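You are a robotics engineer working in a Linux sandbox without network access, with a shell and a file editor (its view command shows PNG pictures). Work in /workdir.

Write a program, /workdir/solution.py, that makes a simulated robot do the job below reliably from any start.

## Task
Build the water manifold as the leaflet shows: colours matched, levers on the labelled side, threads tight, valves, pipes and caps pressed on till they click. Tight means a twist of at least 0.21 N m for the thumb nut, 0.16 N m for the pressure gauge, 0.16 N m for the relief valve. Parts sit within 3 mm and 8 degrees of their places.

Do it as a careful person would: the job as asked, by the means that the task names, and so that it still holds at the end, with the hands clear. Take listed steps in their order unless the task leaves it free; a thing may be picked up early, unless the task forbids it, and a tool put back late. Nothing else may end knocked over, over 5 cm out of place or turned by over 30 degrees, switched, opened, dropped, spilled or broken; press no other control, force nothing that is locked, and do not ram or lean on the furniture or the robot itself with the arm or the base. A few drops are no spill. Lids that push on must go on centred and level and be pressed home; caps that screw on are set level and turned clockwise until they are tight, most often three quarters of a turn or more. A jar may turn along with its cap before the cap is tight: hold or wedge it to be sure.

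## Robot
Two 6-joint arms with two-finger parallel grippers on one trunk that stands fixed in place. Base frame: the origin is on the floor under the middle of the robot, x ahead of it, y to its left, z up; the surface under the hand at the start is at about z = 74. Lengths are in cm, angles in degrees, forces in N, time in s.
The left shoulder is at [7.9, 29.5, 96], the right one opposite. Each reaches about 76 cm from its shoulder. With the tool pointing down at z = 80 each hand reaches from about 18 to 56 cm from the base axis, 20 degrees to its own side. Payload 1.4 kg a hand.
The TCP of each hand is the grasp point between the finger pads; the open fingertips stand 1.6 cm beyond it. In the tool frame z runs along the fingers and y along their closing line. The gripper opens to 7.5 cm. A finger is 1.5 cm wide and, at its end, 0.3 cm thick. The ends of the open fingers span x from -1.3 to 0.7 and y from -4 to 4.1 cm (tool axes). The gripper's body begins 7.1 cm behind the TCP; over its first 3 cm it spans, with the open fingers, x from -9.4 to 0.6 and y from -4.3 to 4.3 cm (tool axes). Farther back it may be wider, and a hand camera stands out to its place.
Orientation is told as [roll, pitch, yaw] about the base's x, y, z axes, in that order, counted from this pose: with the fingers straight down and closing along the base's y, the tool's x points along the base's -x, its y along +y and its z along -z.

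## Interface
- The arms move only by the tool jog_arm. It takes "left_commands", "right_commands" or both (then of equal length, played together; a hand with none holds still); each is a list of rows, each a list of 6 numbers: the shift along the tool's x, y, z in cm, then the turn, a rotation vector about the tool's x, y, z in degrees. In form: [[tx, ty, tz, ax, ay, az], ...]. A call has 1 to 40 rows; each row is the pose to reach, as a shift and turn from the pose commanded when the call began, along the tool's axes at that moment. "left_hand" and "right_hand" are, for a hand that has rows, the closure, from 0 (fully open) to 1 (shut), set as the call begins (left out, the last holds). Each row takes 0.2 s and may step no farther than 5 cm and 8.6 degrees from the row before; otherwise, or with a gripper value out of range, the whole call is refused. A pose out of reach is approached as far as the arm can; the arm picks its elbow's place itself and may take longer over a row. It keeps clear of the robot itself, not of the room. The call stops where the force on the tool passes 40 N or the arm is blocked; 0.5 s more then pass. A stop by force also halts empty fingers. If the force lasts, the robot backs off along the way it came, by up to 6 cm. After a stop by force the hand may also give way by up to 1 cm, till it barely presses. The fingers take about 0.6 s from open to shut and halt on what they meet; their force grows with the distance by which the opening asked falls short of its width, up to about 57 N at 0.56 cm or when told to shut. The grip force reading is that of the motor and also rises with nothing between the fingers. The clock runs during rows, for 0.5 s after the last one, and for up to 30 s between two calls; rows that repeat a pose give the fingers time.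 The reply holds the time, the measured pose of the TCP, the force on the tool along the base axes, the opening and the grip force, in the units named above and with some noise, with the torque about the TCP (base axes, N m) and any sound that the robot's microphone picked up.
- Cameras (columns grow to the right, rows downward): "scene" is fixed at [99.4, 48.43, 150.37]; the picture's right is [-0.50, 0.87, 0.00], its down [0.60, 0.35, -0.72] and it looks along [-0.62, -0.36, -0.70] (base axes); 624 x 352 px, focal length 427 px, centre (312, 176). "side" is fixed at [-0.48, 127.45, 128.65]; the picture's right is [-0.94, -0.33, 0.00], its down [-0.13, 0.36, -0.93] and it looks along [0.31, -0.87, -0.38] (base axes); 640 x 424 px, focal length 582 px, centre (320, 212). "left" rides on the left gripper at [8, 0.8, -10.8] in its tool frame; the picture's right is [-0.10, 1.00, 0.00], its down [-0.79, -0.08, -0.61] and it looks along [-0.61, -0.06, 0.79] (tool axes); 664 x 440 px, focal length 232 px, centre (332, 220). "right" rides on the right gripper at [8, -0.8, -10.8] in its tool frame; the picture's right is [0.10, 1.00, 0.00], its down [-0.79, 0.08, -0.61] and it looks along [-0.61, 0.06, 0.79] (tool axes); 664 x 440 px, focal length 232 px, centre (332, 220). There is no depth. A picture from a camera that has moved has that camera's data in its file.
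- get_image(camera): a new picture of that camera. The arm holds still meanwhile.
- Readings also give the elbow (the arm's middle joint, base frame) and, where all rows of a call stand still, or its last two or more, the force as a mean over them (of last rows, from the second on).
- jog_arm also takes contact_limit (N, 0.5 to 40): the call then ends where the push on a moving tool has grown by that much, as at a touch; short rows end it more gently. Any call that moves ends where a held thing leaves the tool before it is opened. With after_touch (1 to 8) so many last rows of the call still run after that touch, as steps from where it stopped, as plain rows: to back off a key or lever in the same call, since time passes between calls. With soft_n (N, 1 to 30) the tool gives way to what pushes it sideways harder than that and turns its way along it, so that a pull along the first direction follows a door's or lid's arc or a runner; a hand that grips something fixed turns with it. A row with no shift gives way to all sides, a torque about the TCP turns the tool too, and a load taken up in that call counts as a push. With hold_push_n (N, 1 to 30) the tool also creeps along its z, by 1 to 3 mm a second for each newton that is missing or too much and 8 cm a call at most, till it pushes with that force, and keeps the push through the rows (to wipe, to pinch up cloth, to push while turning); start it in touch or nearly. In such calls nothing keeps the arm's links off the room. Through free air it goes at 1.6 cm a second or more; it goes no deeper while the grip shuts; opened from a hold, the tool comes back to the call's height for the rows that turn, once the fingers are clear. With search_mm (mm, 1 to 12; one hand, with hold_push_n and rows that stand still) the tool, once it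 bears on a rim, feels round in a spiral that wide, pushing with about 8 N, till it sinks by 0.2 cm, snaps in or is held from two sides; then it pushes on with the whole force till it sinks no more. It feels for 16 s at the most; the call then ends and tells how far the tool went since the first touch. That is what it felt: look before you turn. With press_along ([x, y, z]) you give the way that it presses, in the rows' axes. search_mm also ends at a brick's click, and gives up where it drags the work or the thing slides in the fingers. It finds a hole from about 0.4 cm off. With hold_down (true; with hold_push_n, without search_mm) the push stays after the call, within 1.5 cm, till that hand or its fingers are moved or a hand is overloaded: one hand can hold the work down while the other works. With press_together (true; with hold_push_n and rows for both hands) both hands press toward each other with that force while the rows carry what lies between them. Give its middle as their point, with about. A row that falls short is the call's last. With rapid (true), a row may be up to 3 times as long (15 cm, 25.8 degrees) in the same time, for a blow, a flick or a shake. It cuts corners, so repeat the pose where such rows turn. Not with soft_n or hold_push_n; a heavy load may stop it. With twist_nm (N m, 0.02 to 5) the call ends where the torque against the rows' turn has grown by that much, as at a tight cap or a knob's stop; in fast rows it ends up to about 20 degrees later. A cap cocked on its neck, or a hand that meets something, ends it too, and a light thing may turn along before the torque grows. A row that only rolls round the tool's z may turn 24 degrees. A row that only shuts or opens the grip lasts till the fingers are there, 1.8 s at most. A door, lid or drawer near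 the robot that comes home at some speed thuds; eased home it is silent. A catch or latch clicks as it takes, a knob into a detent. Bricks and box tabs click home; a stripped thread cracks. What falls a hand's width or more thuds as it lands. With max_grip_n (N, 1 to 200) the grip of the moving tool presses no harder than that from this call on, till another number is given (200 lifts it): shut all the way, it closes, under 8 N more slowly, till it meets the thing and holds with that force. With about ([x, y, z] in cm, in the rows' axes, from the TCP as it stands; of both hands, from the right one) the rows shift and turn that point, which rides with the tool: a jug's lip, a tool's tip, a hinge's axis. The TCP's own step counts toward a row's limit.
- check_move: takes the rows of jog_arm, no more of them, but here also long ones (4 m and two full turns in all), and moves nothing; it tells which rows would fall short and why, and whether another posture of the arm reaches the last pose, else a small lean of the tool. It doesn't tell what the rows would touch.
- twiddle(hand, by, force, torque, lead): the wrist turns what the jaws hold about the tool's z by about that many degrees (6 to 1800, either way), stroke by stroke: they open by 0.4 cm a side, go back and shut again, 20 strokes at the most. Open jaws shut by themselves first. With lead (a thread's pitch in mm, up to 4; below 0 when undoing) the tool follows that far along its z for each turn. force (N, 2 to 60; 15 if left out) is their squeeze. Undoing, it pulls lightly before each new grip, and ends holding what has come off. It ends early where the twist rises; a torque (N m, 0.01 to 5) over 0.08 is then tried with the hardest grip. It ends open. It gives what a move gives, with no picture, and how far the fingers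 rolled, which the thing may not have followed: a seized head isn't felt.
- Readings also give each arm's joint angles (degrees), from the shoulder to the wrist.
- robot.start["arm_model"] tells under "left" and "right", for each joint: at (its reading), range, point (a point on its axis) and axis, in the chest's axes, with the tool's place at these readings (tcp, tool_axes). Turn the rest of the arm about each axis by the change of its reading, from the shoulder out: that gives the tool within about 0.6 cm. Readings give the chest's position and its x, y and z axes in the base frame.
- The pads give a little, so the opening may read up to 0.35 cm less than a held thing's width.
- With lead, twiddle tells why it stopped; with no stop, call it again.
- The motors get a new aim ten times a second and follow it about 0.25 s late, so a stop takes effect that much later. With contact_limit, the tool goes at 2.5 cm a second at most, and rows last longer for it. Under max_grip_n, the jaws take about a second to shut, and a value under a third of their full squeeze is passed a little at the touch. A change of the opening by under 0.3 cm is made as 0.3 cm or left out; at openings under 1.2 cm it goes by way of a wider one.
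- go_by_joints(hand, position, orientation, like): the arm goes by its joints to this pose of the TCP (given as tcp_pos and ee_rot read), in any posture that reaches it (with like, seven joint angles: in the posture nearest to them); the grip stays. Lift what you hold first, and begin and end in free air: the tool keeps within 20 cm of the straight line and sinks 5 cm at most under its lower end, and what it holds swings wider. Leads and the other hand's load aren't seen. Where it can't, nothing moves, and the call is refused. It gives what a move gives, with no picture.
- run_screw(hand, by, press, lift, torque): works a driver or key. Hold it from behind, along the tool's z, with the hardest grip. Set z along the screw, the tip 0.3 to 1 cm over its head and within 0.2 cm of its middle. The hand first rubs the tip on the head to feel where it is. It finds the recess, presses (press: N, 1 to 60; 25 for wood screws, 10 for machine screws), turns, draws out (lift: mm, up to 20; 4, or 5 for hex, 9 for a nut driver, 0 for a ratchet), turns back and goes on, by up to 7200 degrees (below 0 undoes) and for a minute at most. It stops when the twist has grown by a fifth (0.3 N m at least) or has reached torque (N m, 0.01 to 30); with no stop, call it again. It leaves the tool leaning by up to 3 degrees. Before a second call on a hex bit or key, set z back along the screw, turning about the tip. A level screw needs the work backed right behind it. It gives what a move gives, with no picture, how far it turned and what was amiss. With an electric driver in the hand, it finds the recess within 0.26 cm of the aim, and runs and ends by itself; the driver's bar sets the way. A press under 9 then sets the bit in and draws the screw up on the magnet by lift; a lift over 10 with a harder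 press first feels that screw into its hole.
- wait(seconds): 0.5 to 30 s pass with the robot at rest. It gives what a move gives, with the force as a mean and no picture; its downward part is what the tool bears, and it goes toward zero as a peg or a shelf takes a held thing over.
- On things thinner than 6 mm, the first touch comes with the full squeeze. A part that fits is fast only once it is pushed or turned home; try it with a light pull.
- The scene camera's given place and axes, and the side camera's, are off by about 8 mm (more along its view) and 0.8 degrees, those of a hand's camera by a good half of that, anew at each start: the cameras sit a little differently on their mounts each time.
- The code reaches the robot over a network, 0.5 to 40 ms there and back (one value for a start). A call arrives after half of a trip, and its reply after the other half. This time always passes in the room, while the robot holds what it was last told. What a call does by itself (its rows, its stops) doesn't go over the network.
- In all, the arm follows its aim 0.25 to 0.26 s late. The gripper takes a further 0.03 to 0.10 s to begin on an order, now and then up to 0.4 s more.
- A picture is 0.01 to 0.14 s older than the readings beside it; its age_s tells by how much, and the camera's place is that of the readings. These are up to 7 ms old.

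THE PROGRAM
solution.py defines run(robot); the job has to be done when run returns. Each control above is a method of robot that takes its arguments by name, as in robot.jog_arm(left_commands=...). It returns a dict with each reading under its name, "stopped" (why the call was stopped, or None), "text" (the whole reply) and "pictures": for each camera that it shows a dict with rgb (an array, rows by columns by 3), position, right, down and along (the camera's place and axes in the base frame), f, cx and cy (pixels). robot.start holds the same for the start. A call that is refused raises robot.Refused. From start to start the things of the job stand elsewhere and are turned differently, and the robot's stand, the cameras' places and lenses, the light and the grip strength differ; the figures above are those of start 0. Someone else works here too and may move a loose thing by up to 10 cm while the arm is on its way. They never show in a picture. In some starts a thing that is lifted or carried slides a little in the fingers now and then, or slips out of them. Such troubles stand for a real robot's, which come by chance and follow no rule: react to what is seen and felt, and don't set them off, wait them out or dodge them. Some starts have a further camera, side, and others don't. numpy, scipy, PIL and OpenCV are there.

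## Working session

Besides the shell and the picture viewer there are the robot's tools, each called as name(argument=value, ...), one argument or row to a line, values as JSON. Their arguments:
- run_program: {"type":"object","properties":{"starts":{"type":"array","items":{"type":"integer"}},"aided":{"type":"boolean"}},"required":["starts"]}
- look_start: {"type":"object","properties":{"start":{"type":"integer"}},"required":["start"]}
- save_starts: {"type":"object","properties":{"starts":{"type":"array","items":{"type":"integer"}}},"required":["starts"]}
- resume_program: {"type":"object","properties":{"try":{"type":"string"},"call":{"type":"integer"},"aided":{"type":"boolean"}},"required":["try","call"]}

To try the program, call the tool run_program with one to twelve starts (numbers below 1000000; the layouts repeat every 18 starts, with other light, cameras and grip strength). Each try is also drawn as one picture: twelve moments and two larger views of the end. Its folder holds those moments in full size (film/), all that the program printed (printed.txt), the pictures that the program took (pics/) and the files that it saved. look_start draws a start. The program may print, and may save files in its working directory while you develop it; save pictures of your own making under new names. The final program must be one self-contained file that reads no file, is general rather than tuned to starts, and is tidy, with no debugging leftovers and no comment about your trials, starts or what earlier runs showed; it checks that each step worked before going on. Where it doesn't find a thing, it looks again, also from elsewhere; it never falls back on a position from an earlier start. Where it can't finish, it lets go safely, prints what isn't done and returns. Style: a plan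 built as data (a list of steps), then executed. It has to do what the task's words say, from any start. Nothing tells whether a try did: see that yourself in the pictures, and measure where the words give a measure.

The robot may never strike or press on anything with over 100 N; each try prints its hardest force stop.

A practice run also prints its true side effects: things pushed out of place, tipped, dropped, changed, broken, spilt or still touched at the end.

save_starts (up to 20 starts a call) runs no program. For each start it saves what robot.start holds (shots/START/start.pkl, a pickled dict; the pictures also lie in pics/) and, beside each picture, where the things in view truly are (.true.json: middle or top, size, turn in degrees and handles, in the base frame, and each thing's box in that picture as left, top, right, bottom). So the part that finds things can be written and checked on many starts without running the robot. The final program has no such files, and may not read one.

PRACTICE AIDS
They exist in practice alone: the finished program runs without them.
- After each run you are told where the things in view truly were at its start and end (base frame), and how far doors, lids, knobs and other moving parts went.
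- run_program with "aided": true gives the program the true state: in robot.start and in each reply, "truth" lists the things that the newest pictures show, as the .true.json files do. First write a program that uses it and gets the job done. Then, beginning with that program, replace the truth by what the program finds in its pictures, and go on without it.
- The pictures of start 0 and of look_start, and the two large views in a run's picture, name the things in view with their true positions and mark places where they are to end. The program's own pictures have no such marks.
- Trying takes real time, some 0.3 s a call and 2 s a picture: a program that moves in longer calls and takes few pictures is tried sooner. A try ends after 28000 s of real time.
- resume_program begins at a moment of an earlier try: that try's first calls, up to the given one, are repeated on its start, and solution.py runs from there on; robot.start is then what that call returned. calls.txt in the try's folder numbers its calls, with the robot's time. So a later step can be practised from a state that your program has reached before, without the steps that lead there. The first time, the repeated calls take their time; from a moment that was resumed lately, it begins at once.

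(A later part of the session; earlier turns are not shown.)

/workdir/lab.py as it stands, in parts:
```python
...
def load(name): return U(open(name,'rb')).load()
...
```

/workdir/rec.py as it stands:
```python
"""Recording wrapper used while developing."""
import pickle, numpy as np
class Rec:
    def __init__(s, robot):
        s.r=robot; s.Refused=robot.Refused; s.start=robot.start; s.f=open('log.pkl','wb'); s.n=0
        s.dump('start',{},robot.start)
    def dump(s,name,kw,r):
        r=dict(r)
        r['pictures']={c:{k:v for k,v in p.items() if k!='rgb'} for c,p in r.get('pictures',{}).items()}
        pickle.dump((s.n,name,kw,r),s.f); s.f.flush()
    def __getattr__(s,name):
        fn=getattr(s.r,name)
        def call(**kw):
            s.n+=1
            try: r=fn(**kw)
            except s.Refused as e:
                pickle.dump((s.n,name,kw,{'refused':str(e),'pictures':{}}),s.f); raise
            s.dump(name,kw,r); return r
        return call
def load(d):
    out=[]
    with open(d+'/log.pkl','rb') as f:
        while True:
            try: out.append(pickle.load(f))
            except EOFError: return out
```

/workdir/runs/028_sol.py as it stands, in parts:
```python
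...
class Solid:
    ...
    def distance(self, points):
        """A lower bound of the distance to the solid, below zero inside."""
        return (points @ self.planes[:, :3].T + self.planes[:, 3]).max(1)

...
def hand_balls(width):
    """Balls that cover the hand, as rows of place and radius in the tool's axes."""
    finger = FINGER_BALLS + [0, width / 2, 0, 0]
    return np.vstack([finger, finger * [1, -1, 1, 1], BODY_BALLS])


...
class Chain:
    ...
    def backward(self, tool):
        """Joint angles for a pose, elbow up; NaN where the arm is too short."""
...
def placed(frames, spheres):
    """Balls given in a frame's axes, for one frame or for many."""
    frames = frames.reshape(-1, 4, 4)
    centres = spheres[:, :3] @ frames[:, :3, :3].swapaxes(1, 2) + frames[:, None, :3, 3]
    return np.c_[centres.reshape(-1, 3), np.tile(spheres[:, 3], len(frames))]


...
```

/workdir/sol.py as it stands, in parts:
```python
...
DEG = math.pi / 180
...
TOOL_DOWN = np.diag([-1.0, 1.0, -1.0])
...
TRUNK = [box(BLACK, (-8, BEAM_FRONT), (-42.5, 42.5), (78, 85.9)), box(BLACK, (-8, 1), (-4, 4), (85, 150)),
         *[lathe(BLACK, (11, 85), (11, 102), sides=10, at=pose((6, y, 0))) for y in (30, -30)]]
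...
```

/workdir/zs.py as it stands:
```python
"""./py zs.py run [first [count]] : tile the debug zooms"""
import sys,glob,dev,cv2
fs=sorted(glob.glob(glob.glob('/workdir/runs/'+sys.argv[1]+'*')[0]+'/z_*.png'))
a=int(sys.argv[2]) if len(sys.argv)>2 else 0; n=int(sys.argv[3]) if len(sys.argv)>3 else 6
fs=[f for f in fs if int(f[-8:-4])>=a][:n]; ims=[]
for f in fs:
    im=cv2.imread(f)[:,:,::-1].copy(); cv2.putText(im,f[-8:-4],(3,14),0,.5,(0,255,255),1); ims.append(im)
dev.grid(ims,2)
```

```bash
cd /workdir; cat > tmp/sc2.py <<'E'
from lab import *
D,ch=pickle.load(open('tmp/sc.pkl','rb'))
print(ch['left'].points, ch['left'].axes, ch['left'].limits/DEG)
for side,cl,P,row,short,deg in D:
    w=7.5*(1-cl); B=hand_balls(w); W=placed(P,B)
    d=TRUNK[0].distance(W[:,:3])-W[:,3]
    if d.min()<-0.1: continue
    q=ch[side].backward(P); foot=ch[side].points[0]
    r=np.linalg.norm((W[:,:3]-foot)[:,:2],axis=1)-W[:,3]; r[W[:,2]+W[:,3]<85.9]=99; k=r.argmin()
    e=Rotation.from_matrix(P[:3,:3]@TOOL_DOWN).as_euler('xyz',degrees=True)
    print(side[0],cl,row,P[:3,3].round(1),e.round(),'q',(q/DEG).round(),'short',short,'beam %.1f'%d.min(),B[d.argmin(),:3].round(1),'col %.1f'%r[k],B[k,:3].round(1),'z %.0f'%W[k,2])
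E
./py tmp/sc2.py | sed 's/  */ /g; s/\[ /[/g; s/\. / /g; s/\.\]/]/g'
```

```text
[[6 29.99 91.9 ]
 [7.4 28.56 95.99]
 [13.64 22.23 120.85]
 [31.33 4.27 119.82]
 [34.13 1.44 112.44]
 [31.38 4.25 108.89]] [[0 0 -1 ]
 [0.71 0.7 0 ]
 [0.71 0.7 0 ]
 [0.71 0.7 0 ]
 [0.7 -0.71 0 ]
 [-0.01 0 1 ]] [[-148 173]
 [-88 118]
 [2 175]
 [-88 88]
 [2 178]
 [-118 118]]
l 0.0 20 [12 45 83] [-4 19 71] q [-72 17 129 53 86 -1] short 1.1 beam 0.2 [0.6 -3.8 1.6] col 8.8 [8.7 0 -11.6] z 97
r 0.0 14 [18 -45.9 86 ] [6 -19 -62] q [-57 -19 148 31 86 4] short 0.9 beam 3.5 [0.6 3.8 -3.8] col 4.9 [8.7 0 -11.6] z 94
l 0.0 18 [14 36.4 89 ] [-8 -4 -6] q [-37 -27 145 64 81 -43] short 0.3 beam 0.9 [0.6 3.8 1.6] col 6.0 [0.6 -6.8 -6.4] z 96
r 0.0 17 [15 -16.3 89 ] [4 -16 69] q [53 -26 145 48 82 -16] short 0.4 beam 1.6 [0.6 3.8 1.6] col 3.3 [8.7 0 -11.6] z 98
l 0.0 14 [18 50.9 78 ] [-2 38 -54] q [-26 29 143 18 127 -76] short 0.3 beam 0.2 [-1.7 -6.3 -6.1] col 17.6 [0.7 -4.8 -9 ] z 86
r 0.0 11 [21 -47.8 78 ] [-5 8 50] q [-33 11 148 17 99 -83] short 0.3 beam -0.1 [-0.5 6.5 -6.3] col 17.3 [0.7 4.8 -9 ] z 87
r 0.0 12 [20 -20.7 83 ] [-4 -5 20] q [35 -7 147 36 95 15] short 1.1 beam 0.5 [0.6 5.6 -3.8] col 5.1 [8.7 0 -11.6] z 94
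l 0.0 13 [19 33.3 80 ] [-1 12 11] q [-14 11 144 38 89 -3] short 0.3 beam 1.0 [0.6 3.8 1.6] col 4.5 [8.7 0 -11.6] z 93
r 0.0 13 [19 -40.8 86 ] [5 -4 -47] q [-45 -10 142 45 85 1] short 0.8 beam 0.4 [0.6 -3.8 1.6] col 4.4 [8.7 0 -11.6] z 97
l 0.0 15 [17 27.3 89 ] [-1 -13 33] q [11 -40 150 60 98 43] short 0.7 beam 1.3 [0.6 3.8 1.6] col 5.6 [0.7 4.8 -9 ] z 98
r 0.0 15 [17 -49.6 83 ] [-2 37 38] q [-27 19 138 38 125 -61] short 0.7 beam -0.0 [-1.7 5.8 -4.8] col 14.9 [0.6 6.8 -6.4] z 88
l 0.0 19 [13 39.3 89 ] [-4 23 92] q [-74 -0 135 67 80 17] short 0.4 beam 1.1 [-0.7 3.8 1.6] col 5.7 [8.7 0 -11.6] z 103
l 0.0 17 [15 26.3 89 ] [-1 26 -90] q [58 -6 142 67 103 -29] short 0.8 beam 1.4 [-0.7 -3.8 1.6] col 5.6 [0.5 -4.1 1 ] z 88
l 0.0 16 [16 14 89] [-2 -17 -61] q [56 -23 143 43 87 -4] short 1.0 beam 1.5 [0.6 -3.8 1.6] col 4.2 [8.7 0 -11.6] z 98
l 0.0 20 [12 41.6 89 ] [7 29 -47] q [-7 -23 154 60 117 -53] short 0.6 beam 0.9 [-0.7 -3.8 1.6] col 4.9 [-0.5 -6.5 -6.3] z 93
r 0.0 16 [16 -42.8 89 ] [-6 41 86] q [8 -33 165 51 131 -79] short 0.6 beam 0.2 [-9.4 5 -5.2] col 4.7 [-9.4 4.8 -9 ] z 89
l 0.0 13 [19 41 83] [-5 -23 -16] q [-50 -14 152 37 67 -66] short 0.5 beam -0.0 [0.6 -3.8 -2.5] col 9.8 [0.6 -6.8 -6.4] z 89
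r 0.0 18 [14 -47.1 86 ] [1 27 -36] q [-54 23 117 66 98 -16] short 1.1 beam 0.7 [0.5 4.1 1 ] col 13.8 [8.7 0 -11.6] z 100
l 0.0 14 [18 46.4 86 ] [-0 11 -18] q [-36 3 133 51 99 -54] short 0.6 beam 0.1 [0.5 -4.2 0.6] col 14.1 [0.6 -6.8 -6.4] z 92
r 0.0 13 [19 -22.4 83 ] [-6 30 21] q [30 26 124 60 92 8] short 0.5 beam -0.0 [0.6 3.8 1.6] col 10.5 [8.7 0 -11.6] z 97
r 0.0 13 [19 -27.1 83 ] [-5 12 9] q [15 4 141 47 93 6] short 0.7 beam 1.1 [0.6 3.8 1.6] col 4.5 [8.7 0 -11.6] z 96
r 0.0 9 [23 -47.4 78 ] [5 30 96] q [-17 16 160 -3 120 -113] short 0.4 beam 0.2 [-2.9 6.2 -6.4] col 14.1 [-4.4 0 -17 ] z 90
r 0.0 18 [14 -28.9 89 ] [8 34 3] q [-2 8 135 72 84 -4] short 0.5 beam 0.9 [-0.7 -3.8 1.6] col 4.4 [8.7 0 -11.6] z 103
l 0.0 13 [19 31.1 78 ] [-6 3 16] q [-14 4 155 24 84 2] short 0.6 beam 0.0 [0.6 6.8 -6.4] col 1.9 [8.7 0 -11.6] z 90
r 0.0 15 [17 -35.8 89 ] [-5 28 70] q [23 -15 149 62 114 -45] short 0.6 beam 1.1 [-0.7 3.8 1.6] col 4.8 [0.6 6.8 -6.4] z 94
l 0.0 11 [21 41 83] [-6 -19 51] q [-41 -19 156 23 88 10] short 0.9 beam 0.1 [0.6 3.8 -3.8] col 4.0 [8.7 0 -11.6] z 91
r 0.0 14 [18 -11.2 86 ] [1 22 9] q [42 20 117 61 77 32] short 0.4 beam -0.0 [0.6 3.8 1.6] col 16.9 [8.7 0 -11.6] z 100
l 0.0 15 [17 44 83] [2 -14 50] q [-51 -15 153 28 92 -0] short 1.4 beam 2.0 [0.6 3.8 -5.2] col 3.5 [8.7 0 -11.6] z 92
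l 0.0 18 [14 39.6 89 ] [-1 -9 -21] q [-44 -31 146 62 81 -65] short 1.1 beam 1.3 [0.6 3.8 1.6] col 5.5 [0.6 -6.8 -6.4] z 95
r 0.0 15 [17 -27.3 89 ] [-8 3 -61] q [-3 -21 143 66 92 59] short 0.7 beam 2.0 [-0.7 -3.8 1.6] col 5.4 [0.6 -6.8 -6.4] z 96
l 0.0 9 [23 18.6 89 ] [4 -22 -39] q [37 -24 144 37 94 -1] short 0.6 beam 3.4 [0.5 -4.5 -0.9] col 5.0 [8.7 0 -11.6] z 96
r 0.0 18 [14 -21.2 89 ] [8 18 -34] q [7 -21 148 61 72 40] short 1.2 beam 0.9 [-0.7 -3.8 1.6] col 4.8 [0.6 -6.8 -6.4] z 94
r 0.0 18 [14 -32.6 89 ] [2 32 -21] q [-22 5 135 71 88 -0] short 0.5 beam 1.2 [-0.7 -3.8 1.6] col 4.1 [8.7 0 -11.6] z 103
l 0.0 16 [16 22.3 89 ] [-0 10 -33] q [36 -9 136 62 89 3] short 0.7 beam 1.4 [-0.7 -3.8 1.6] col 3.0 [8.7 0 -11.6] z 102
l 0.0 10 [22 28.1 83 ] [-6 3 2] q [-0 -1 143 40 84 2] short 0.4 beam 4.6 [0.7 4.8 -6.4] col 4.9 [8.7 0 -11.6] z 95
r 0.0 12 [20 -24.1 83 ] [3 47 -43] q [-11 33 128 59 65 23] short 0.3 beam -0.1 [0.6 -3.8 1.6] col 11.3 [0.6 -5.6 -3.8] z 86
r 0.0 17 [15 -32.9 89 ] [0 23 -52] q [-36 -4 139 68 83 15] short 0.4 beam 1.3 [-0.7 -3.8 1.6] col 3.8 [8.7 0 -11.6] z 103
r 0.0 14 [18 -49.4 78 ] [3 12 43] q [-39 16 142 26 101 -81] short 0.7 beam 0.2 [-1.7 6.3 -6.1] col 17.8 [0.7 4.8 -9 ] z 87
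r 0.0 10 [22 -28.3 86 ] [-3 -10 -15] q [7 -18 147 43 97 22] short 1.2 beam 3.4 [0.3 -5.3 -3.1] col 4.9 [8.7 0 -11.6] z 96
l 0.0 11 [21 40.8 83 ] [-4 -4 63] q [-43 -4 145 34 87 20] short 0.8 beam 0.1 [0.6 5.6 -3.8] col 7.3 [8.7 0 -11.6] z 94
l 0.0 11 [21 41.3 80 ] [-6 25 77] q [-55 27 127 47 75 21] short 1.1 beam -0.1 [0.3 4.7 -1.6] col 12.8 [8.7 0 -11.6] z 94
r 0.0 9 [23 -29.3 89 ] [2 46 -96] q [-44 11 139 61 54 43] short 0.6 beam 0.1 [-9.4 -4.8 -6.4] col 9.7 [0.6 -6.8 -6.4] z 94
l 0.0 15 [17 31.5 89 ] [1 12 80] q [-36 -19 144 64 82 43] short 0.9 beam 1.4 [-0.7 3.8 1.6] col 5.5 [0.6 6.8 -6.4] z 96
r 0.0 13 [19 -38.3 75.5] [5 14 -34] q [-36 26 139 29 86 -2] short 0.3 beam -0.1 [8.7 0 -11.6] col 6.8 [8.7 0 -11.6] z 89
l 0.0 8 [24 26.7 86 ] [6 -13 -6] q [15 -15 145 38 98 9] short 1.1 beam 5.0 [0.6 -6.2 -5.2] col 4.6 [8.7 0 -11.6] z 95
r 0.0 17 [15 -46.8 80 ] [4 31 -29] q [-51 36 116 58 98 -19] short 0.5 beam 0.3 [0.5 4.1 1 ] col 15.3 [8.7 0 -11.6] z 94
l 0.0 9 [23 20.7 86 ] [-5 -25 -33] q [23 -26 153 29 81 -9] short 0.6 beam 2.9 [0.3 -4.9 -2.2] col 3.9 [8.7 0 -11.6] z 93
r 0.0 15 [17 -32.3 89 ] [8 -10 75] q [-6 -27 145 68 79 -83] short 1.2 beam 1.9 [0.6 3.8 1.6] col 5.2 [0.6 6.8 -6.4] z 96
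r 0.0 14 [18 -34.1 89 ] [0 -18 -96] q [-15 -34 148 63 107 81] short 0.9 beam 1.3 [0.6 -3.8 1.6] col 5.3 [0.6 -6.8 -6.4] z 95
r 0.0 15 [17 -22.8 89 ] [6 -15 -26] q [29 -40 151 56 99 53] short 0.6 beam 1.0 [0.6 -3.8 1.6] col 5.8 [0.6 -6.8 -6.4] z 94
l 0.6 15 [17 45 83] [7 24 -11] q [-28 13 136 45 110 -37] short 0.7 beam 0.2 [0.4 -2.2 -1.1] col 13.1 [8.7 0 -11.6] z 97
r 0.6 12 [20 -30.8 86 ] [-8 9 14] q [9 -4 140 52 99 -6] short 0.8 beam 2.5 [0.6 1.5 1.6] col 4.1 [8.7 0 -11.6] z 99
r 0.6 11 [21 -34.5 80 ] [-8 -7 -14] q [-9 -6 155 24 98 5] short 0.4 beam 1.4 [8.7 0 -11.6] col 2.6 [8.7 0 -11.6] z 90
r 0.6 12 [20 -37.7 83 ] [4 3 -40] q [-34 -1 143 40 86 6] short 0.5 beam 0.7 [0.6 -3.4 -3.8] col 4.9 [8.7 0 -11.6] z 95
l 0.6 14 [18 24.8 86 ] [-6 15 5] q [8 -1 139 55 81 12] short 0.4 beam 0.5 [0.6 1.5 1.6] col 5.0 [8.7 0 -11.6] z 99
r 0.6 18 [14 -35.8 89 ] [4 20 69] q [14 -23 150 67 104 -52] short 0.4 beam 1.2 [-0.7 -1.5 1.6] col 4.7 [-0.1 4.8 -6.4] z 95
r 0.6 16 [16 -31.9 89 ] [-1 15 -34] q [-21 -9 139 65 87 13] short 1.3 beam 1.3 [-0.7 1.5 1.6] col 2.7 [8.7 0 -11.6] z 102
l 0.6 17 [15 29.7 89 ] [-1 26 19] q [-11 0 137 69 85 8] short 0.6 beam 1.3 [-0.7 1.5 1.6] col 3.5 [8.7 0 -11.6] z 103
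l 0.6 12 [20 31.2 83 ] [5 -22 27] q [5 -31 162 33 106 30] short 1.0 beam 0.3 [0.6 3.4 -3.8] col 3.3 [8.7 0 -11.6] z 90
l 0.6 11 [21 33.6 83 ] [-3 3 7] q [-15 -1 143 41 87 -7] short 0.5 beam 3.2 [0.7 4.8 -6.4] col 4.7 [8.7 0 -11.6] z 95
l 0.6 16 [16 33.8 89 ] [0 -15 -93] q [-22 -36 148 74 76 -116] short 1.2 beam 1.4 [0.6 -1.5 1.6] col 4.4 [-6.3 -4.8 -6.4] z 97
```

```bash
cd /workdir; ./py zs.py 028_start45 700 2; ls shots/9/pics/; ./py - <<'E'
import cv2,numpy as np
a=cv2.imread('tmp/a.png'); b=cv2.imread('shots/9/pics/000_scene.png')
b=cv2.resize(b[60:260,60:360],None,fx=4,fy=4,interpolation=cv2.INTER_CUBIC)[:560]
a=cv2.resize(a,(1200,a.shape[0]*1200//a.shape[1]))
cv2.imwrite('tmp/a.png',np.vstack([a,b]))
E
```

```text
000_left.json
000_left.png
000_left.true.json
000_right.json
000_right.png
000_right.true.json
000_scene.json
000_scene.png
000_scene.true.json
000_side.json
000_side.png
000_side.true.json
```

View /workdir/tmp/a.png

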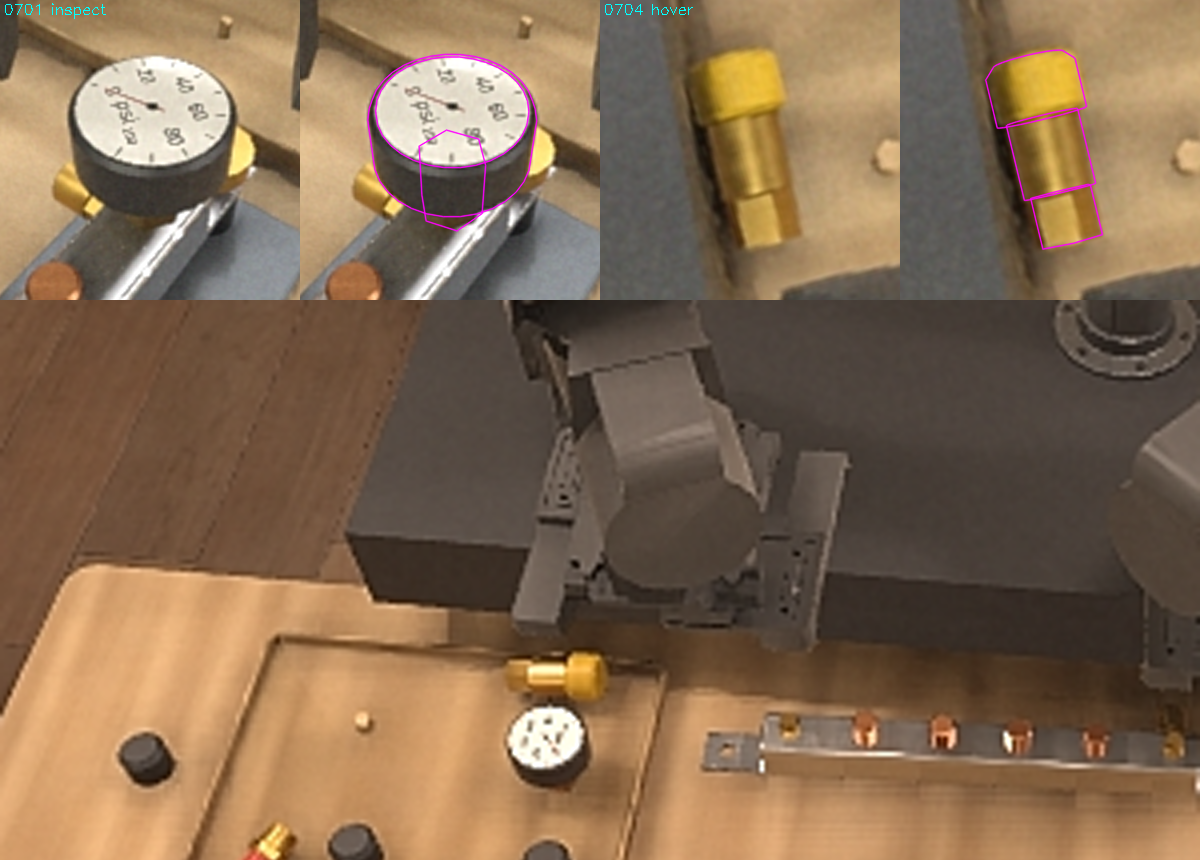

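```bash
cd /workdir; W=190 ./lg 028_start46 638 772 "  step"| sed 's/ F\[/ F[/' | awk '!/stroke/ || NR%2==0' ; ./py zs.py 028_start46 655 6
```

```text
[638] inspect [41, 43, 10] 63 [0.37 0.04 -0. -0. -0. 0.11] mount 117 182 T(0.0 -15.2 3.5 t0 y-28)
[638] checkpoint == pressure gauge sim 1035.6 rss 223
[638] carry pressure gauge [18.74 -36.72 76.87] 1.0 r w4.55 0>0
[651] down [0.04 0.09 -0.14 -0.01 0.01 -0.01] open 6.36 F[0. -0. 2.]
[652] shut 4.5 4.55 [0.17 0.03 0.17 -0. -0.01 0.02]
[656] held 85 0.58 [0.23 -0.33 -0.1 0.05 0. 0.14] | other 98 [0.03 0.82 0.05 0.1 0.02 0.23] 4.5
[659] held 106 0.73 [0.04 -0.4 -0.12 -0.02 -0.01 0.01] | other 105 [-0.03 -2.92 -0.04 -0.2 -0. 0.06] 4.5
[659] mount 342 553 [-0.13 -0.32 -0. 0.06 -0.05 -0.03]
[662] held 104 0.71 [-0.09 -0.3 0.02 -0.03 0.01 0.02] | other 103 [-0.11 -3.09 -0.05 -0.22 0.01 0.08] 4.5
[662] mount 308 526 [-0.06 -0.31 -0.05 0.04 -0.01 -0.01]
[663] step [0. 0.] [0.23 0.7 0.27 -0.08 -0.07 1.87] push -0.41 F[1. 0. 0.] 
[664] step [0. 0.] [0.23 0.7 0.22 -0.03 0. 1.55] push -0.02 F[3. 3. 0.] 
[665] step [0. 0.] [0.22 0.7 0.27 -0.02 0.01 1.46] push 0.21 F[0. 0. 2.] 
[666] step [0. 0.] [0.22 0.7 0.24 -0.01 0.02 1.45] push 0.5 F[1. 2. 3.] 
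[667] step [0. 0.] [0.34 0.51 0.28 -0.01 0.02 1.44] push 0.79 F[3. 6. 4.] 
[668] step [0. 0.] [0.34 0.51 0.27 -0.02 0.01 1.44] push 0.7 F[1. 0. 4.] 
[669] step [0. 0.] [0.34 0.52 0.3 0.01 0. 1.43] push 0.69 F[-3. -5. 2.] 
[670] step [0. 0.] [0.34 0.52 0.27 0.02 0.01 1.43] push 0.7 F[0. -0. 1.] 
[671] step [0. 0.] [0.29 0.43 0.21 0.05 -0.01 1.43] push 0.7 F[0. 1. 3.] 
[672] step [-0.04 -0.02] [0.24 0.34 0.18 0.07 -0.01 1.42] push 0.68 F[0. 1. 4.] 
[673] step [0.02 -0.06] [0.19 0.26 0.2 0.1 -0.03 1.43] push 0.71 F[2. 4. 5.] 
[674] step [0.08 -0.01] [0.28 0.21 0.18 0.09 -0.02 1.43] push 0.7 F[2. 4. 4.] 
[675] step [0.07 0.07] [0.27 0.21 0.28 0.08 -0.01 1.43] push 0.7 F[2. 4. 5.] 
[676] step [-0.01 0.11] [0.22 0.12 0.28 0.03 0.02 1.43] push 0.7 F[1. 1. 4.] 
[677] step [-0.09 0.08] [0.23 0.12 0.18 -0.02 0.05 1.44] push 0.71 F[2. 3. 5.] 
[678] step [-0.13 0.01] [0.12 -0.06 0.19 -0.02 0.05 1.43] push 0.69 F[2. 2. 4.] 
[679] step [-0.11 -0.08] [0.33 -0.29 0.2 -0. 0.02 1.42] push 0.69 F[1. 1. 5.] 
[680] step [-0.05 -0.13] [0.5 -0.39 0.2 -0.02 0.01 1.45] push 0.73 F[3. 6. 2.] 
[681] step [0.03 -0.15] [0.7 -0.63 0.2 0. 0.04 1.47] push 0.72 F[4. 4. 5.] 
[682] step [0.11 -0.12] [0.61 -0.58 0.32 0.01 0. 1.4 ] push 0.63 F[-3. -0. 4.] 
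[683] step [0.16 -0.05] [0.61 -0.57 0.41 0.02 0.01 1.43] push 0.73 F[1. 3. 4.] 
[684] step [0.17 0.04] [0.61 -0.56 0.62 0.03 -0.01 1.39] push 0.66 F[-3. -2. 3.] 
[685] step [0.14 0.12] [0.4 -0.33 0.61 0.03 -0.04 1.42] push 0.73 F[-0. 1. 2.] 
[686] step [0.07 0.17] [0.2 -0.1 0.51 -0.02 -0.06 1.43] push 0.71 F[-2. -1. 2.] 
[687] step [-0.01 0.19] [-0.05 0.05 0.47 0.01 -0.04 1.43] push 0.7 F[-1. -2. 2.] 
[688] step [-0.09 0.18] [-0.05 0.05 0.35 0.03 -0.01 1.44] push 0.71 F[-1. -4. 2.] 
[689] step [-0.16 0.13] [-0.04 0.04 0.18 -0. 0.07 1.41] push 0.67 F[-2. -5. 2.] 
[690] step [-0.2 0.05] [0.04 -0.01 0.18 -0.01 0.07 1.44] push 0.73 F[2. 3. 3.] 
[691] step [-0.21 -0.03] [-0.11 -0.27 0.19 -0.01 0.07 1.43] push 0.69 F[2. 4. 4.] 
[692] step [-0.19 -0.11] [0.07 -0.73 0.2 -0.04 0.07 1.44] push 0.71 F[2. 4. 4.] 
[693] step [-0.14 -0.18] [0.24 -0.83 0.21 -0.09 0.02 1.44] push 0.7 F[3. 5. 4.] 
[694] step [-0.06 -0.22] [0.33 -0.87 0.34 -0.13 -0.04 1.44] push 0.7 F[3. 5. 4.] 
[695] step [0.02 -0.23] [0.49 -0.97 0.43 -0.13 -0.05 1.39] push 0.65 F[1. 4. 5.] 
[696] step [0.1 -0.22] [0.59 -0.79 0.52 -0.09 -0.09 1.39] push 0.7 F[2. 4. 4.] 
[697] step [0.17 -0.17] [0.64 -0.7 0.72 -0.06 -0.1 1.42] push 0.73 F[2. 3. 4.] 
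[698] step [0.23 -0.1 ] [0.84 -0.35 0.81 -0.04 -0.1 1.43] push 0.71 F[-1. 0. 2.] 
[699] step [0.25 -0.02] [0.53 0.07 0.5 0.08 -0.43 1.45] push 0.71 F[-3. -2. 2.] 
[700] step [0.25 0.06] [-0.06 0.42 0.48 0.11 -0.43 1.44] push 0.69 F[-4. -4. 3.] 
[701] step [0.22 0.14] [-0.35 0.71 0.49 0.13 -0.37 1.44] push 0.71 F[-1. -1. 3.] 
[702] step [0.17 0.21] [-0.44 0.76 0.34 0.23 -0.23 1.44] push 0.7 F[-3. -4. 3.] 
[703] step [0.1 0.25] [-0.52 0.8 0.08 0.31 -0.14 1.44] push 0.7 F[-5. -8. 2.] 
[704] step [0.02 0.28] [-0.53 0.57 0.07 0.21 0.12 0.86] push 0.13 F[0. -1. 1.] 
[705] sink [-0.45 0.52 0.09 0.21 0.12 0.82] push 0.76 F[4. 5. 4.] 
[706] sink [-0.25 0.29 0.41 0.23 0.1 0.83] push 0.8 F[3. 5. 5.] 
[706] screw from -20 to 100 opening 6.16 height 0.83
[707] stroke 100 [-0.2 0.36 1.18 -0.22 -0.06 0.02] [0.22 0.21 0.08] 4.46 F[-2. -4. -1.] None 
[711] stroke 340 [0.15 0.33 1.17 -0.05 -0.04 -0.03] [0.23 -0.05 0.03] 4.46 F[-3. -3. -2.] None 
[715] stroke 580 [0.09 0.26 1.28 -0.11 0.02 -0.02] [0.23 0.15 0.09] 4.5 F[0. -1. -0.] None 
[719] stroke 820 [-0.05 0.25 1.48 -0.18 0.09 -0.04] [0.28 0.39 0.1 ] 4.43 F[3. 1. 0.] None 
[723] stroke 1060 [0.16 0.2 1.28 -0.1 0.01 -0.01] [0.08 0.17 0.11] 4.5 F[-2. -3. -0.] None 
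[725] !! right stopped in row 8 (right hand): the torque grew by the amount asked [1.5 2.4 1. ]
[725] stroke 1083 [-0.12 0.3 -0. -0.04 0. -0.08] [0.01 -0.07 -0.19] 4.46 F[2. 2. 1.] 3 
[733] tighten [0.32 0.24 0.18 0.2 0.55 0.81] friction 0.08499999999999999 [-0.25 0.53 4.96 -0. -0.01 0.02] 
[738] inspect [105, 100, 111] 167 [0.01 1.76 -0. 0.01 0.01 0.45] mount 343 556 
[738] TROUBLE pressure gauge the pressure gauge is not home yet 
[738] checkpoint == pressure gauge sim 1223.0 rss 223
[738] carry pressure gauge [34.76 4.7 82.46] 1.0 l w4.55 -3>-5
[747] track pressure gauge 0.81 0.61 [0.01 0.03 -0. 0.01 -0.05 -0.08]
[751] down [-0.19 -0.19 -0.14 0.02 0.01 0.06] open 7.16 F[-4. 4. -1.]
[752] shut 4.43 4.55 [-0.07 -0.13 -0.18 0.01 0.04 0.05]
[754] sink [-0.03 -0.07 0.23 -0.01 0.02 0.11] push 0.71 F[2. -2. 8.] 
[755] sink [-0.03 -0.07 0.16 -0.01 0.02 0.12] push 0.72 F[3. -4. 8.] 
[755] screw from -50 to 100 opening 6.13 height 0.12
[756] !! left stopped in row 18 (left hand): the held thing left the tool [-0.2 -0.7 -0.7]
[756] TROUBLE pressure gauge the fingers lost the pressure gauge 
[759] checkpoint == pressure gauge sim 1253.3 rss 223
[759] carry pressure gauge [35.43 1.34 82.5 ] 0.99 l w4.55 -7>0
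[765] plate 95 0.86 [0. 0. 0.17 0.04 -0.03 0.04]
[765] TROUBLE pressure gauge the pressure gauge is not where it was 
[765] checkpoint == pressure gauge sim 1260.0 rss 223
[765] carry pressure gauge [35.51 1.05 82.51] 1.0 l w4.55 -5>-5
[768] track pressure gauge -0.12 0.07 [0. 0. -0. -0.75 1.72 -0.08]
[771] plate 96 0.88 [0. -0.02 -0.06 0.02 0.1 -0.06]
[771] TROUBLE pressure gauge the pressure gauge is not where it was 
[771] checkpoint == pressure gauge sim 1265.4 rss 223
[771] carry pressure gauge [35.54 1.15 82.51] 1.0 r w4.55 -15>-15
```

```bash
cd /workdir; ./py - <<'E'
import rec,numpy as np
np.set_printoptions(precision=2,suppress=True,linewidth=200)
L={x[0]:x for x in rec.load('runs/028_start46')}
for n in (752,753,755,756,757):
    _,name,kw,r=L[n]; print(n,{k:(np.array(v)[[0,min(1,len(v)-1),min(2,len(v)-1),-1]].round(1).tolist(),len(v)) if isinstance(v,list) else v for k,v in kw.items()}); print('   ',r['left_tcp_pos'],r['left_ee_rot'],r['left_width'],r['left_moment'],r['left_ft_force'],r['time'],r['left_joint angles'])
print(L[756][3]['text'][:300])
E
./py zs.py 028_start46 738 4; ./py - <<'E'
import cv2,numpy as np
a=cv2.imread('tmp/a.png'); b=cv2.imread('runs/028_start46/film.png'); print(b.shape)
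b=b[-b.shape[0]*2//5:]; b=cv2.resize(b,(1200,b.shape[0]*1200//b.shape[1]))
cv2.imwrite('tmp/a.png',np.vstack([cv2.resize(a,(1200,a.shape[0]*1200//a.shape[1])),b]))
E
```

```text
752 {'left_commands': ([[0.0, 0.0, 0.0, 0.0, 0.0, 0.0], [0.0, 0.0, 0.0, 0.0, 0.0, 0.0], [0.0, 0.0, 0.0, 0.0, 0.0, 0.0], [0.0, 0.0, 0.0, 0.0, 0.0, 0.0]], 3), 'left_hand': 1.0}
    [35.02, 5.1, 84.0] [-1.7, -3.7, -16.0] 4.43 [0.0, 0.04, 0.02] [1.0, 0.3, 0.3] 1242.5 [38.1, 35.0, 0.0, 90.6, 50.3, 89.8, 22.0]
753 {'left_commands': ([[-0.1, 0.2, 0.0, 0.1, -0.1, -0.4], [-0.1, 0.2, 0.0, 0.1, -0.1, -0.4], [-0.1, 0.2, 0.0, 0.1, -0.1, -0.4], [-0.1, 0.2, 0.0, 0.1, -0.1, -0.4]], 1), 'twist_nm': 0.4}
    [35.11, 5.2, 84.01] [-1.7, -3.8, -15.9] 4.43 [0.21, 0.28, 0.0] [2.8, -3.2, 0.8] 1243.2 [37.9, 34.9, 0.0, 90.7, 50.2, 89.9, 22.0]
755 {'left_commands': ([[-0.0, 0.0, 0.0, 0.0, 0.0, 0.0], [-0.0, 0.0, 0.0, 0.0, 0.0, 0.0], [-0.0, 0.0, 0.0, 0.0, 0.0, 0.0], [-0.0, 0.0, 0.0, 0.0, 0.0, 0.0]], 1)}
    [35.09, 5.21, 83.93] [-1.7, -3.8, -15.9] 4.43 [0.27, 0.18, 0.02] [3.1, -3.6, 8.4] 1245.1 [37.9, 34.9, 0.0, 90.8, 50.0, 89.9, 22.0]
756 {'left_commands': ([[0.0, 0.0, 0.0, 0.0, 0.0, 0.0], [-0.1, -0.1, -1.2, -0.0, -0.0, -0.2], [-0.1, -0.0, -1.2, 0.4, -0.0, 4.6], [-0.5, 0.1, -1.1, 8.2, -0.4, 99.4]], 23), 'twist_nm': 0.25, 'left_hand': 1.0}
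    [36.21, 1.86, 84.21] [0.4, -13.6, -89.1] 0.0 [-0.1, -0.01, 0.0] [-0.2, -0.7, -0.7] 1249.5 [43.4, 33.8, 0.0, 91.5, 44.8, 80.6, -44.7]
757 {'left_commands': ([[0.0, 0.0, 0.0, 0.0, 0.0, 0.0], [0.0, 0.0, 0.0, 0.0, 0.0, 0.0], [0.0, 0.0, 0.0, 0.0, 0.0, 0.0], [0.0, 0.0, 0.0, 0.0, 0.0, 0.0]], 2)}
    [36.18, 1.94, 84.21] [0.4, -13.4, -89.1] 0.0 [-0.09, 0.01, 0.01] [0.7, 0.0, -0.5] 1250.4 [43.5, 33.8, 0.0, 91.5, 45.0, 80.8, -44.8]
time: 1249.5
left_tcp_pos: [36.21, 1.86, 84.21]
left_ee_rot: [0.4, -13.6, -89.1]
left_ft_force: [-0.2, -0.7, -0.7]
left_moment: [-0.1, -0.01, 0.0]
left_width: 0.0
left_gripper_force: 39.5
left_joint angles: [43.4, 33.8, 0.0, 91.5, 44.8, 80.6, -44.7]
left_elbow: [18.1, 18.52, 117.92]
right_tcp_pos: [
(1000, 1280, 3)
```

View /workdir/tmp/a.png

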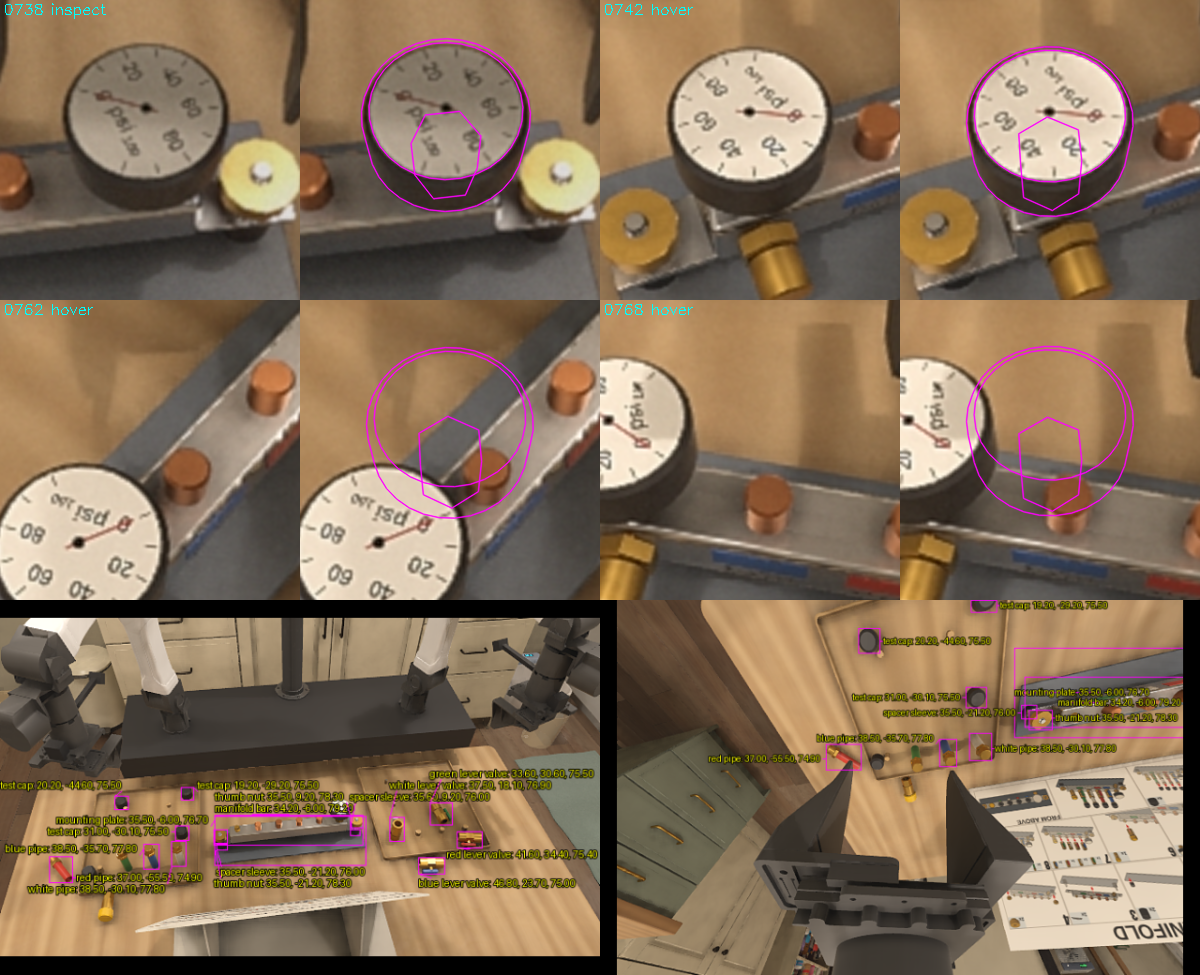

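```bash
cd /workdir; for s in 47 48 49 50; do echo "=== $s"; W=150 ./lg 028_start$s 0 99999 "torque grew" | grep -E -B1 "TROUBLE|!!|GIVING|plan failed|stale" | grep -vE "^--|checkpoint" | cut -c1-135 | awk '{k=$0; sub(/^\[[0-9]+\]/,"",k); if (c[k]++<2) print}' | head -48; done
```

```text
=== 47
[227] mount 138 159 [0.03 -0.08 0.08 0.11 0.07 0.1 ]
[233] TROUBLE bar the left hand is held up by something 
[286] mount 147 167 [0.07 -0.03 0.07 0.05 0.01 0.04]
[292] TROUBLE bar the left hand is held up by something 
[347] mount 146 166 [0.06 -0.1 0.05 0.07 0.04 0.13]
[358] held 732 0.76 [0.05 0.34 -0.03 -0. 0.01 0. ] | other 734 [0.05 0.38 -0.03 -0. 0.01 0. ] 5.94
[364] TROUBLE None the left hand is held up by something 
[368] held 732 0.76 [-0.12 -0.38 -0.02 -0.03 0.01 0.02] | other 738 [-0.12 -0.37 -0.02 -0.03 0.01 0.02] 5.94
[375] TROUBLE None the left hand is held up by something 
[379] held 738 0.77 [-0.23 -0.55 -0.06 -0.03 0.01 0.01] | other 743 [-0.23 -0.58 -0.06 -0.03 0.01 0.01] 5.94
[409] mount 147 170 [0.03 -0.03 0.04 0.08 0.06 0.08]
[465] mount 148 171 [0.04 -0.04 0.01 0.04 -0.01 0.08]
[709] sink [0.25 0. -0.07 -0.05 0.12 0.1 ] push 0.49 F[-2. 1. -2.] T(-18.5 7.4 -0.1 t3 y-94)
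[712] TROUBLE bar the manifold bar does not get nearer to its place 
[922] sink [0.19 0.03 0.11 -0.05 0.08 0.17] push 0.49 F[-2. 1. -3.] T(-18.3 8.1 0.0 t3 y-94)
[925] TROUBLE bar the manifold bar does not get nearer to its place 
[1119] sink [0.39 -0.09 -0.06 0.03 0.11 0.15] push 0.48 F[-2. 0. -3.] T(-18.2 8.9 -0.1 t3 y-94)
[1122] GIVING UP a step failed again and again
=== 48
[407] held 50 1.0 [-0.02 0.47 -0.1 -0.08 0. 0. ] | other 45 [0.07 -2.21 -0.08 -0.29 -0.01 0.25] 2.62
[408] !! left stopped in row 4 (left hand): the held thing left the tool [-2.2 0.3 -2.7]
[408] TROUBLE thumb nut at the far end the thumb nut slipped out of the left hand 
[424] carry thumb nut [25.46 33.23 75.17] 1.0 l w2.72 -15>-15
[427] TROUBLE thumb nut at the far end the thumb nut is not where it was 
[504] track thumb nut 0.96 0.97 [-0.02 0. 0. 0.02 -0.04 0.11]
[510] !! left stopped in row 1 (left hand): the force on the tool passed its limit at 44 N (the readings are from after the stop) [-1.2
[510] TROUBLE thumb nut at the far end the left arm was stopped: stopped in row 1 (left hand): the force on the tool passed its limit a
[512] carry thumb nut [25.53 33.26 75.39] 1.0 l w2.72 -10>-10
[515] TROUBLE thumb nut at the far end the thumb nut is not where it was 
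[653] track thumb nut 0.96 0.95 [-0.02 0.02 0. -0.01 -0.06 0.21]
[662] !! left stopped in row 1 (left hand): the force on the tool passed its limit at 45 N (the readings are from after the stop) [-1.8
[662] TROUBLE thumb nut at the far end the left arm was stopped: stopped in row 1 (left hand): the force on the tool passed its limit a
[664] carry thumb nut [25.52 33.26 75.42] 1.0 l w2.72 -20>-20
[1329] held 69 0.7 [1.29 0.12 -1.11 0.03 0.03 -0. ] | other 55 [1.12 13.72 -1.01 0.71 -0.01 1.05] 3.45
[1330] !! left stopped in row 4 (left hand): the held thing left the tool [0.3 0. -0.3]
[1330] TROUBLE valve 4 the green lever valve slipped out of the left hand 
[1729] inspect [0, 0, 0] 124 [-0.69 0.11 -0. 0. 0.01 0.01] mount 392 809 T(1.3 3.7 6.8 t27 y-20)
[1729] TROUBLE pipe 2 the red pipe is not on its place 
[1749] survey 5 missing ['red pipe'] trays {1: array([0. , -4.5, 33. ]), -1: array([0. , -6.5 , -32.25])}
[1809] stale test cap [36.62 -15.42 75.31]
[1809] stale test cap [36.1 -26.92 75.5 ]
[1809] stale white pipe [43.76 -15.59 77.68]
[1809] stale green pipe [43.65 -27.07 77.79]
[1869] survey 18 missing ['red pipe'] trays {1: array([0. , -4.5, 33. ]), -1: array([0. , -6.5 , -32.25])}
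[1869] TROUBLE pipe 2 no red pipe is to be seen 
[2049] survey 18 missing ['red pipe'] trays {1: array([0. , -4.5, 33. ]), -1: array([0. , -6.5 , -32.25])}
[2049] TROUBLE pipe 2 no red pipe is to be seen 
[3081] GIVING UP a step failed again and again
=== 49
[414] held 43 1.0 [0.04 -0.01 -0.08 -0.01 -0.01 -0.01] | other 42 [0.05 -9.53 -0.12 -0.22 -0.01 0.06] 2.67
[415] !! left stopped in row 4 (left hand): the held thing left the tool [-0.6 0.6 -0.1]
[415] TROUBLE thumb nut at the far end the thumb nut slipped out of the left hand 
[505] stroke 40 [-0.13 0. 0.16 0.01 -0.22 -0.01] [0.02 -0.06 0.08] 2.67 F[1. -0. -0.] None T(0.2 -15.0 4.9 t165 y-93)
[507] TROUBLE thumb nut at the far end the fingers lost the thumb nut 
[516] plate 107 0.95 [-0.03 0. 0.22 -0.12 0.04 -0.02]
[516] TROUBLE thumb nut at the far end the thumb nut is not where it was 
[650] survey 18 missing ['thumb nut'] trays {1: array([-0.22, -4.38, 32.46]), -1: array([-0.22, -6.88, -32.54])}
[650] TROUBLE thumb nut at the far end no thumb nut is to be seen 
[830] survey 18 missing ['thumb nut'] trays {1: array([-0.22, -4.38, 32.46]), -1: array([-0.22, -6.88, -32.54])}
[830] TROUBLE thumb nut at the far end no thumb nut is to be seen 
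[1370] GIVING UP a step failed again and again
=== 50
[163] track spacer sleeve -1.0 0.0 [0. 0. 0. -0.25 -0.25 0. ]
[163] TROUBLE spacer at the far end the spacer sleeve is not where it was 
[300] mount 211 352 [-0.2 -0.09 -0.09 0.25 -0.06 0.07]
[300] TROUBLE thumb nut at the inlet end the left arm cannot reach [44.6 19.3 83.3] 
[1256] inspect [73, 73, 45] 98 [-0.51 0.48 -0. -0. 0.02 0.13] mount 206 312 T(0.0 6.9 9.5 t0 y-2)
[1256] TROUBLE pipe 1 the blue pipe is not home yet 
[1373] inspect [98, 72, 62] 115 [0.09 -0.49 -0. -0.01 0.02 0.1 ] mount 249 374 T(-0.1 2.3 9.5 t0 y134)
[1373] TROUBLE pipe 2 the red pipe is not home yet 
[1465] track green pipe 0.89 0.55 [0.01 -0.08 -0.32 0.13 0.06 -0.36]
[1473] TROUBLE pipe 4 the right hand is held up by something 
[1615] track test cap 0.84 0.47 [0.01 -0.03 0. 0.16 -0.19 -0.05]
[1622] TROUBLE cap 2 the left hand is held up by something 
```

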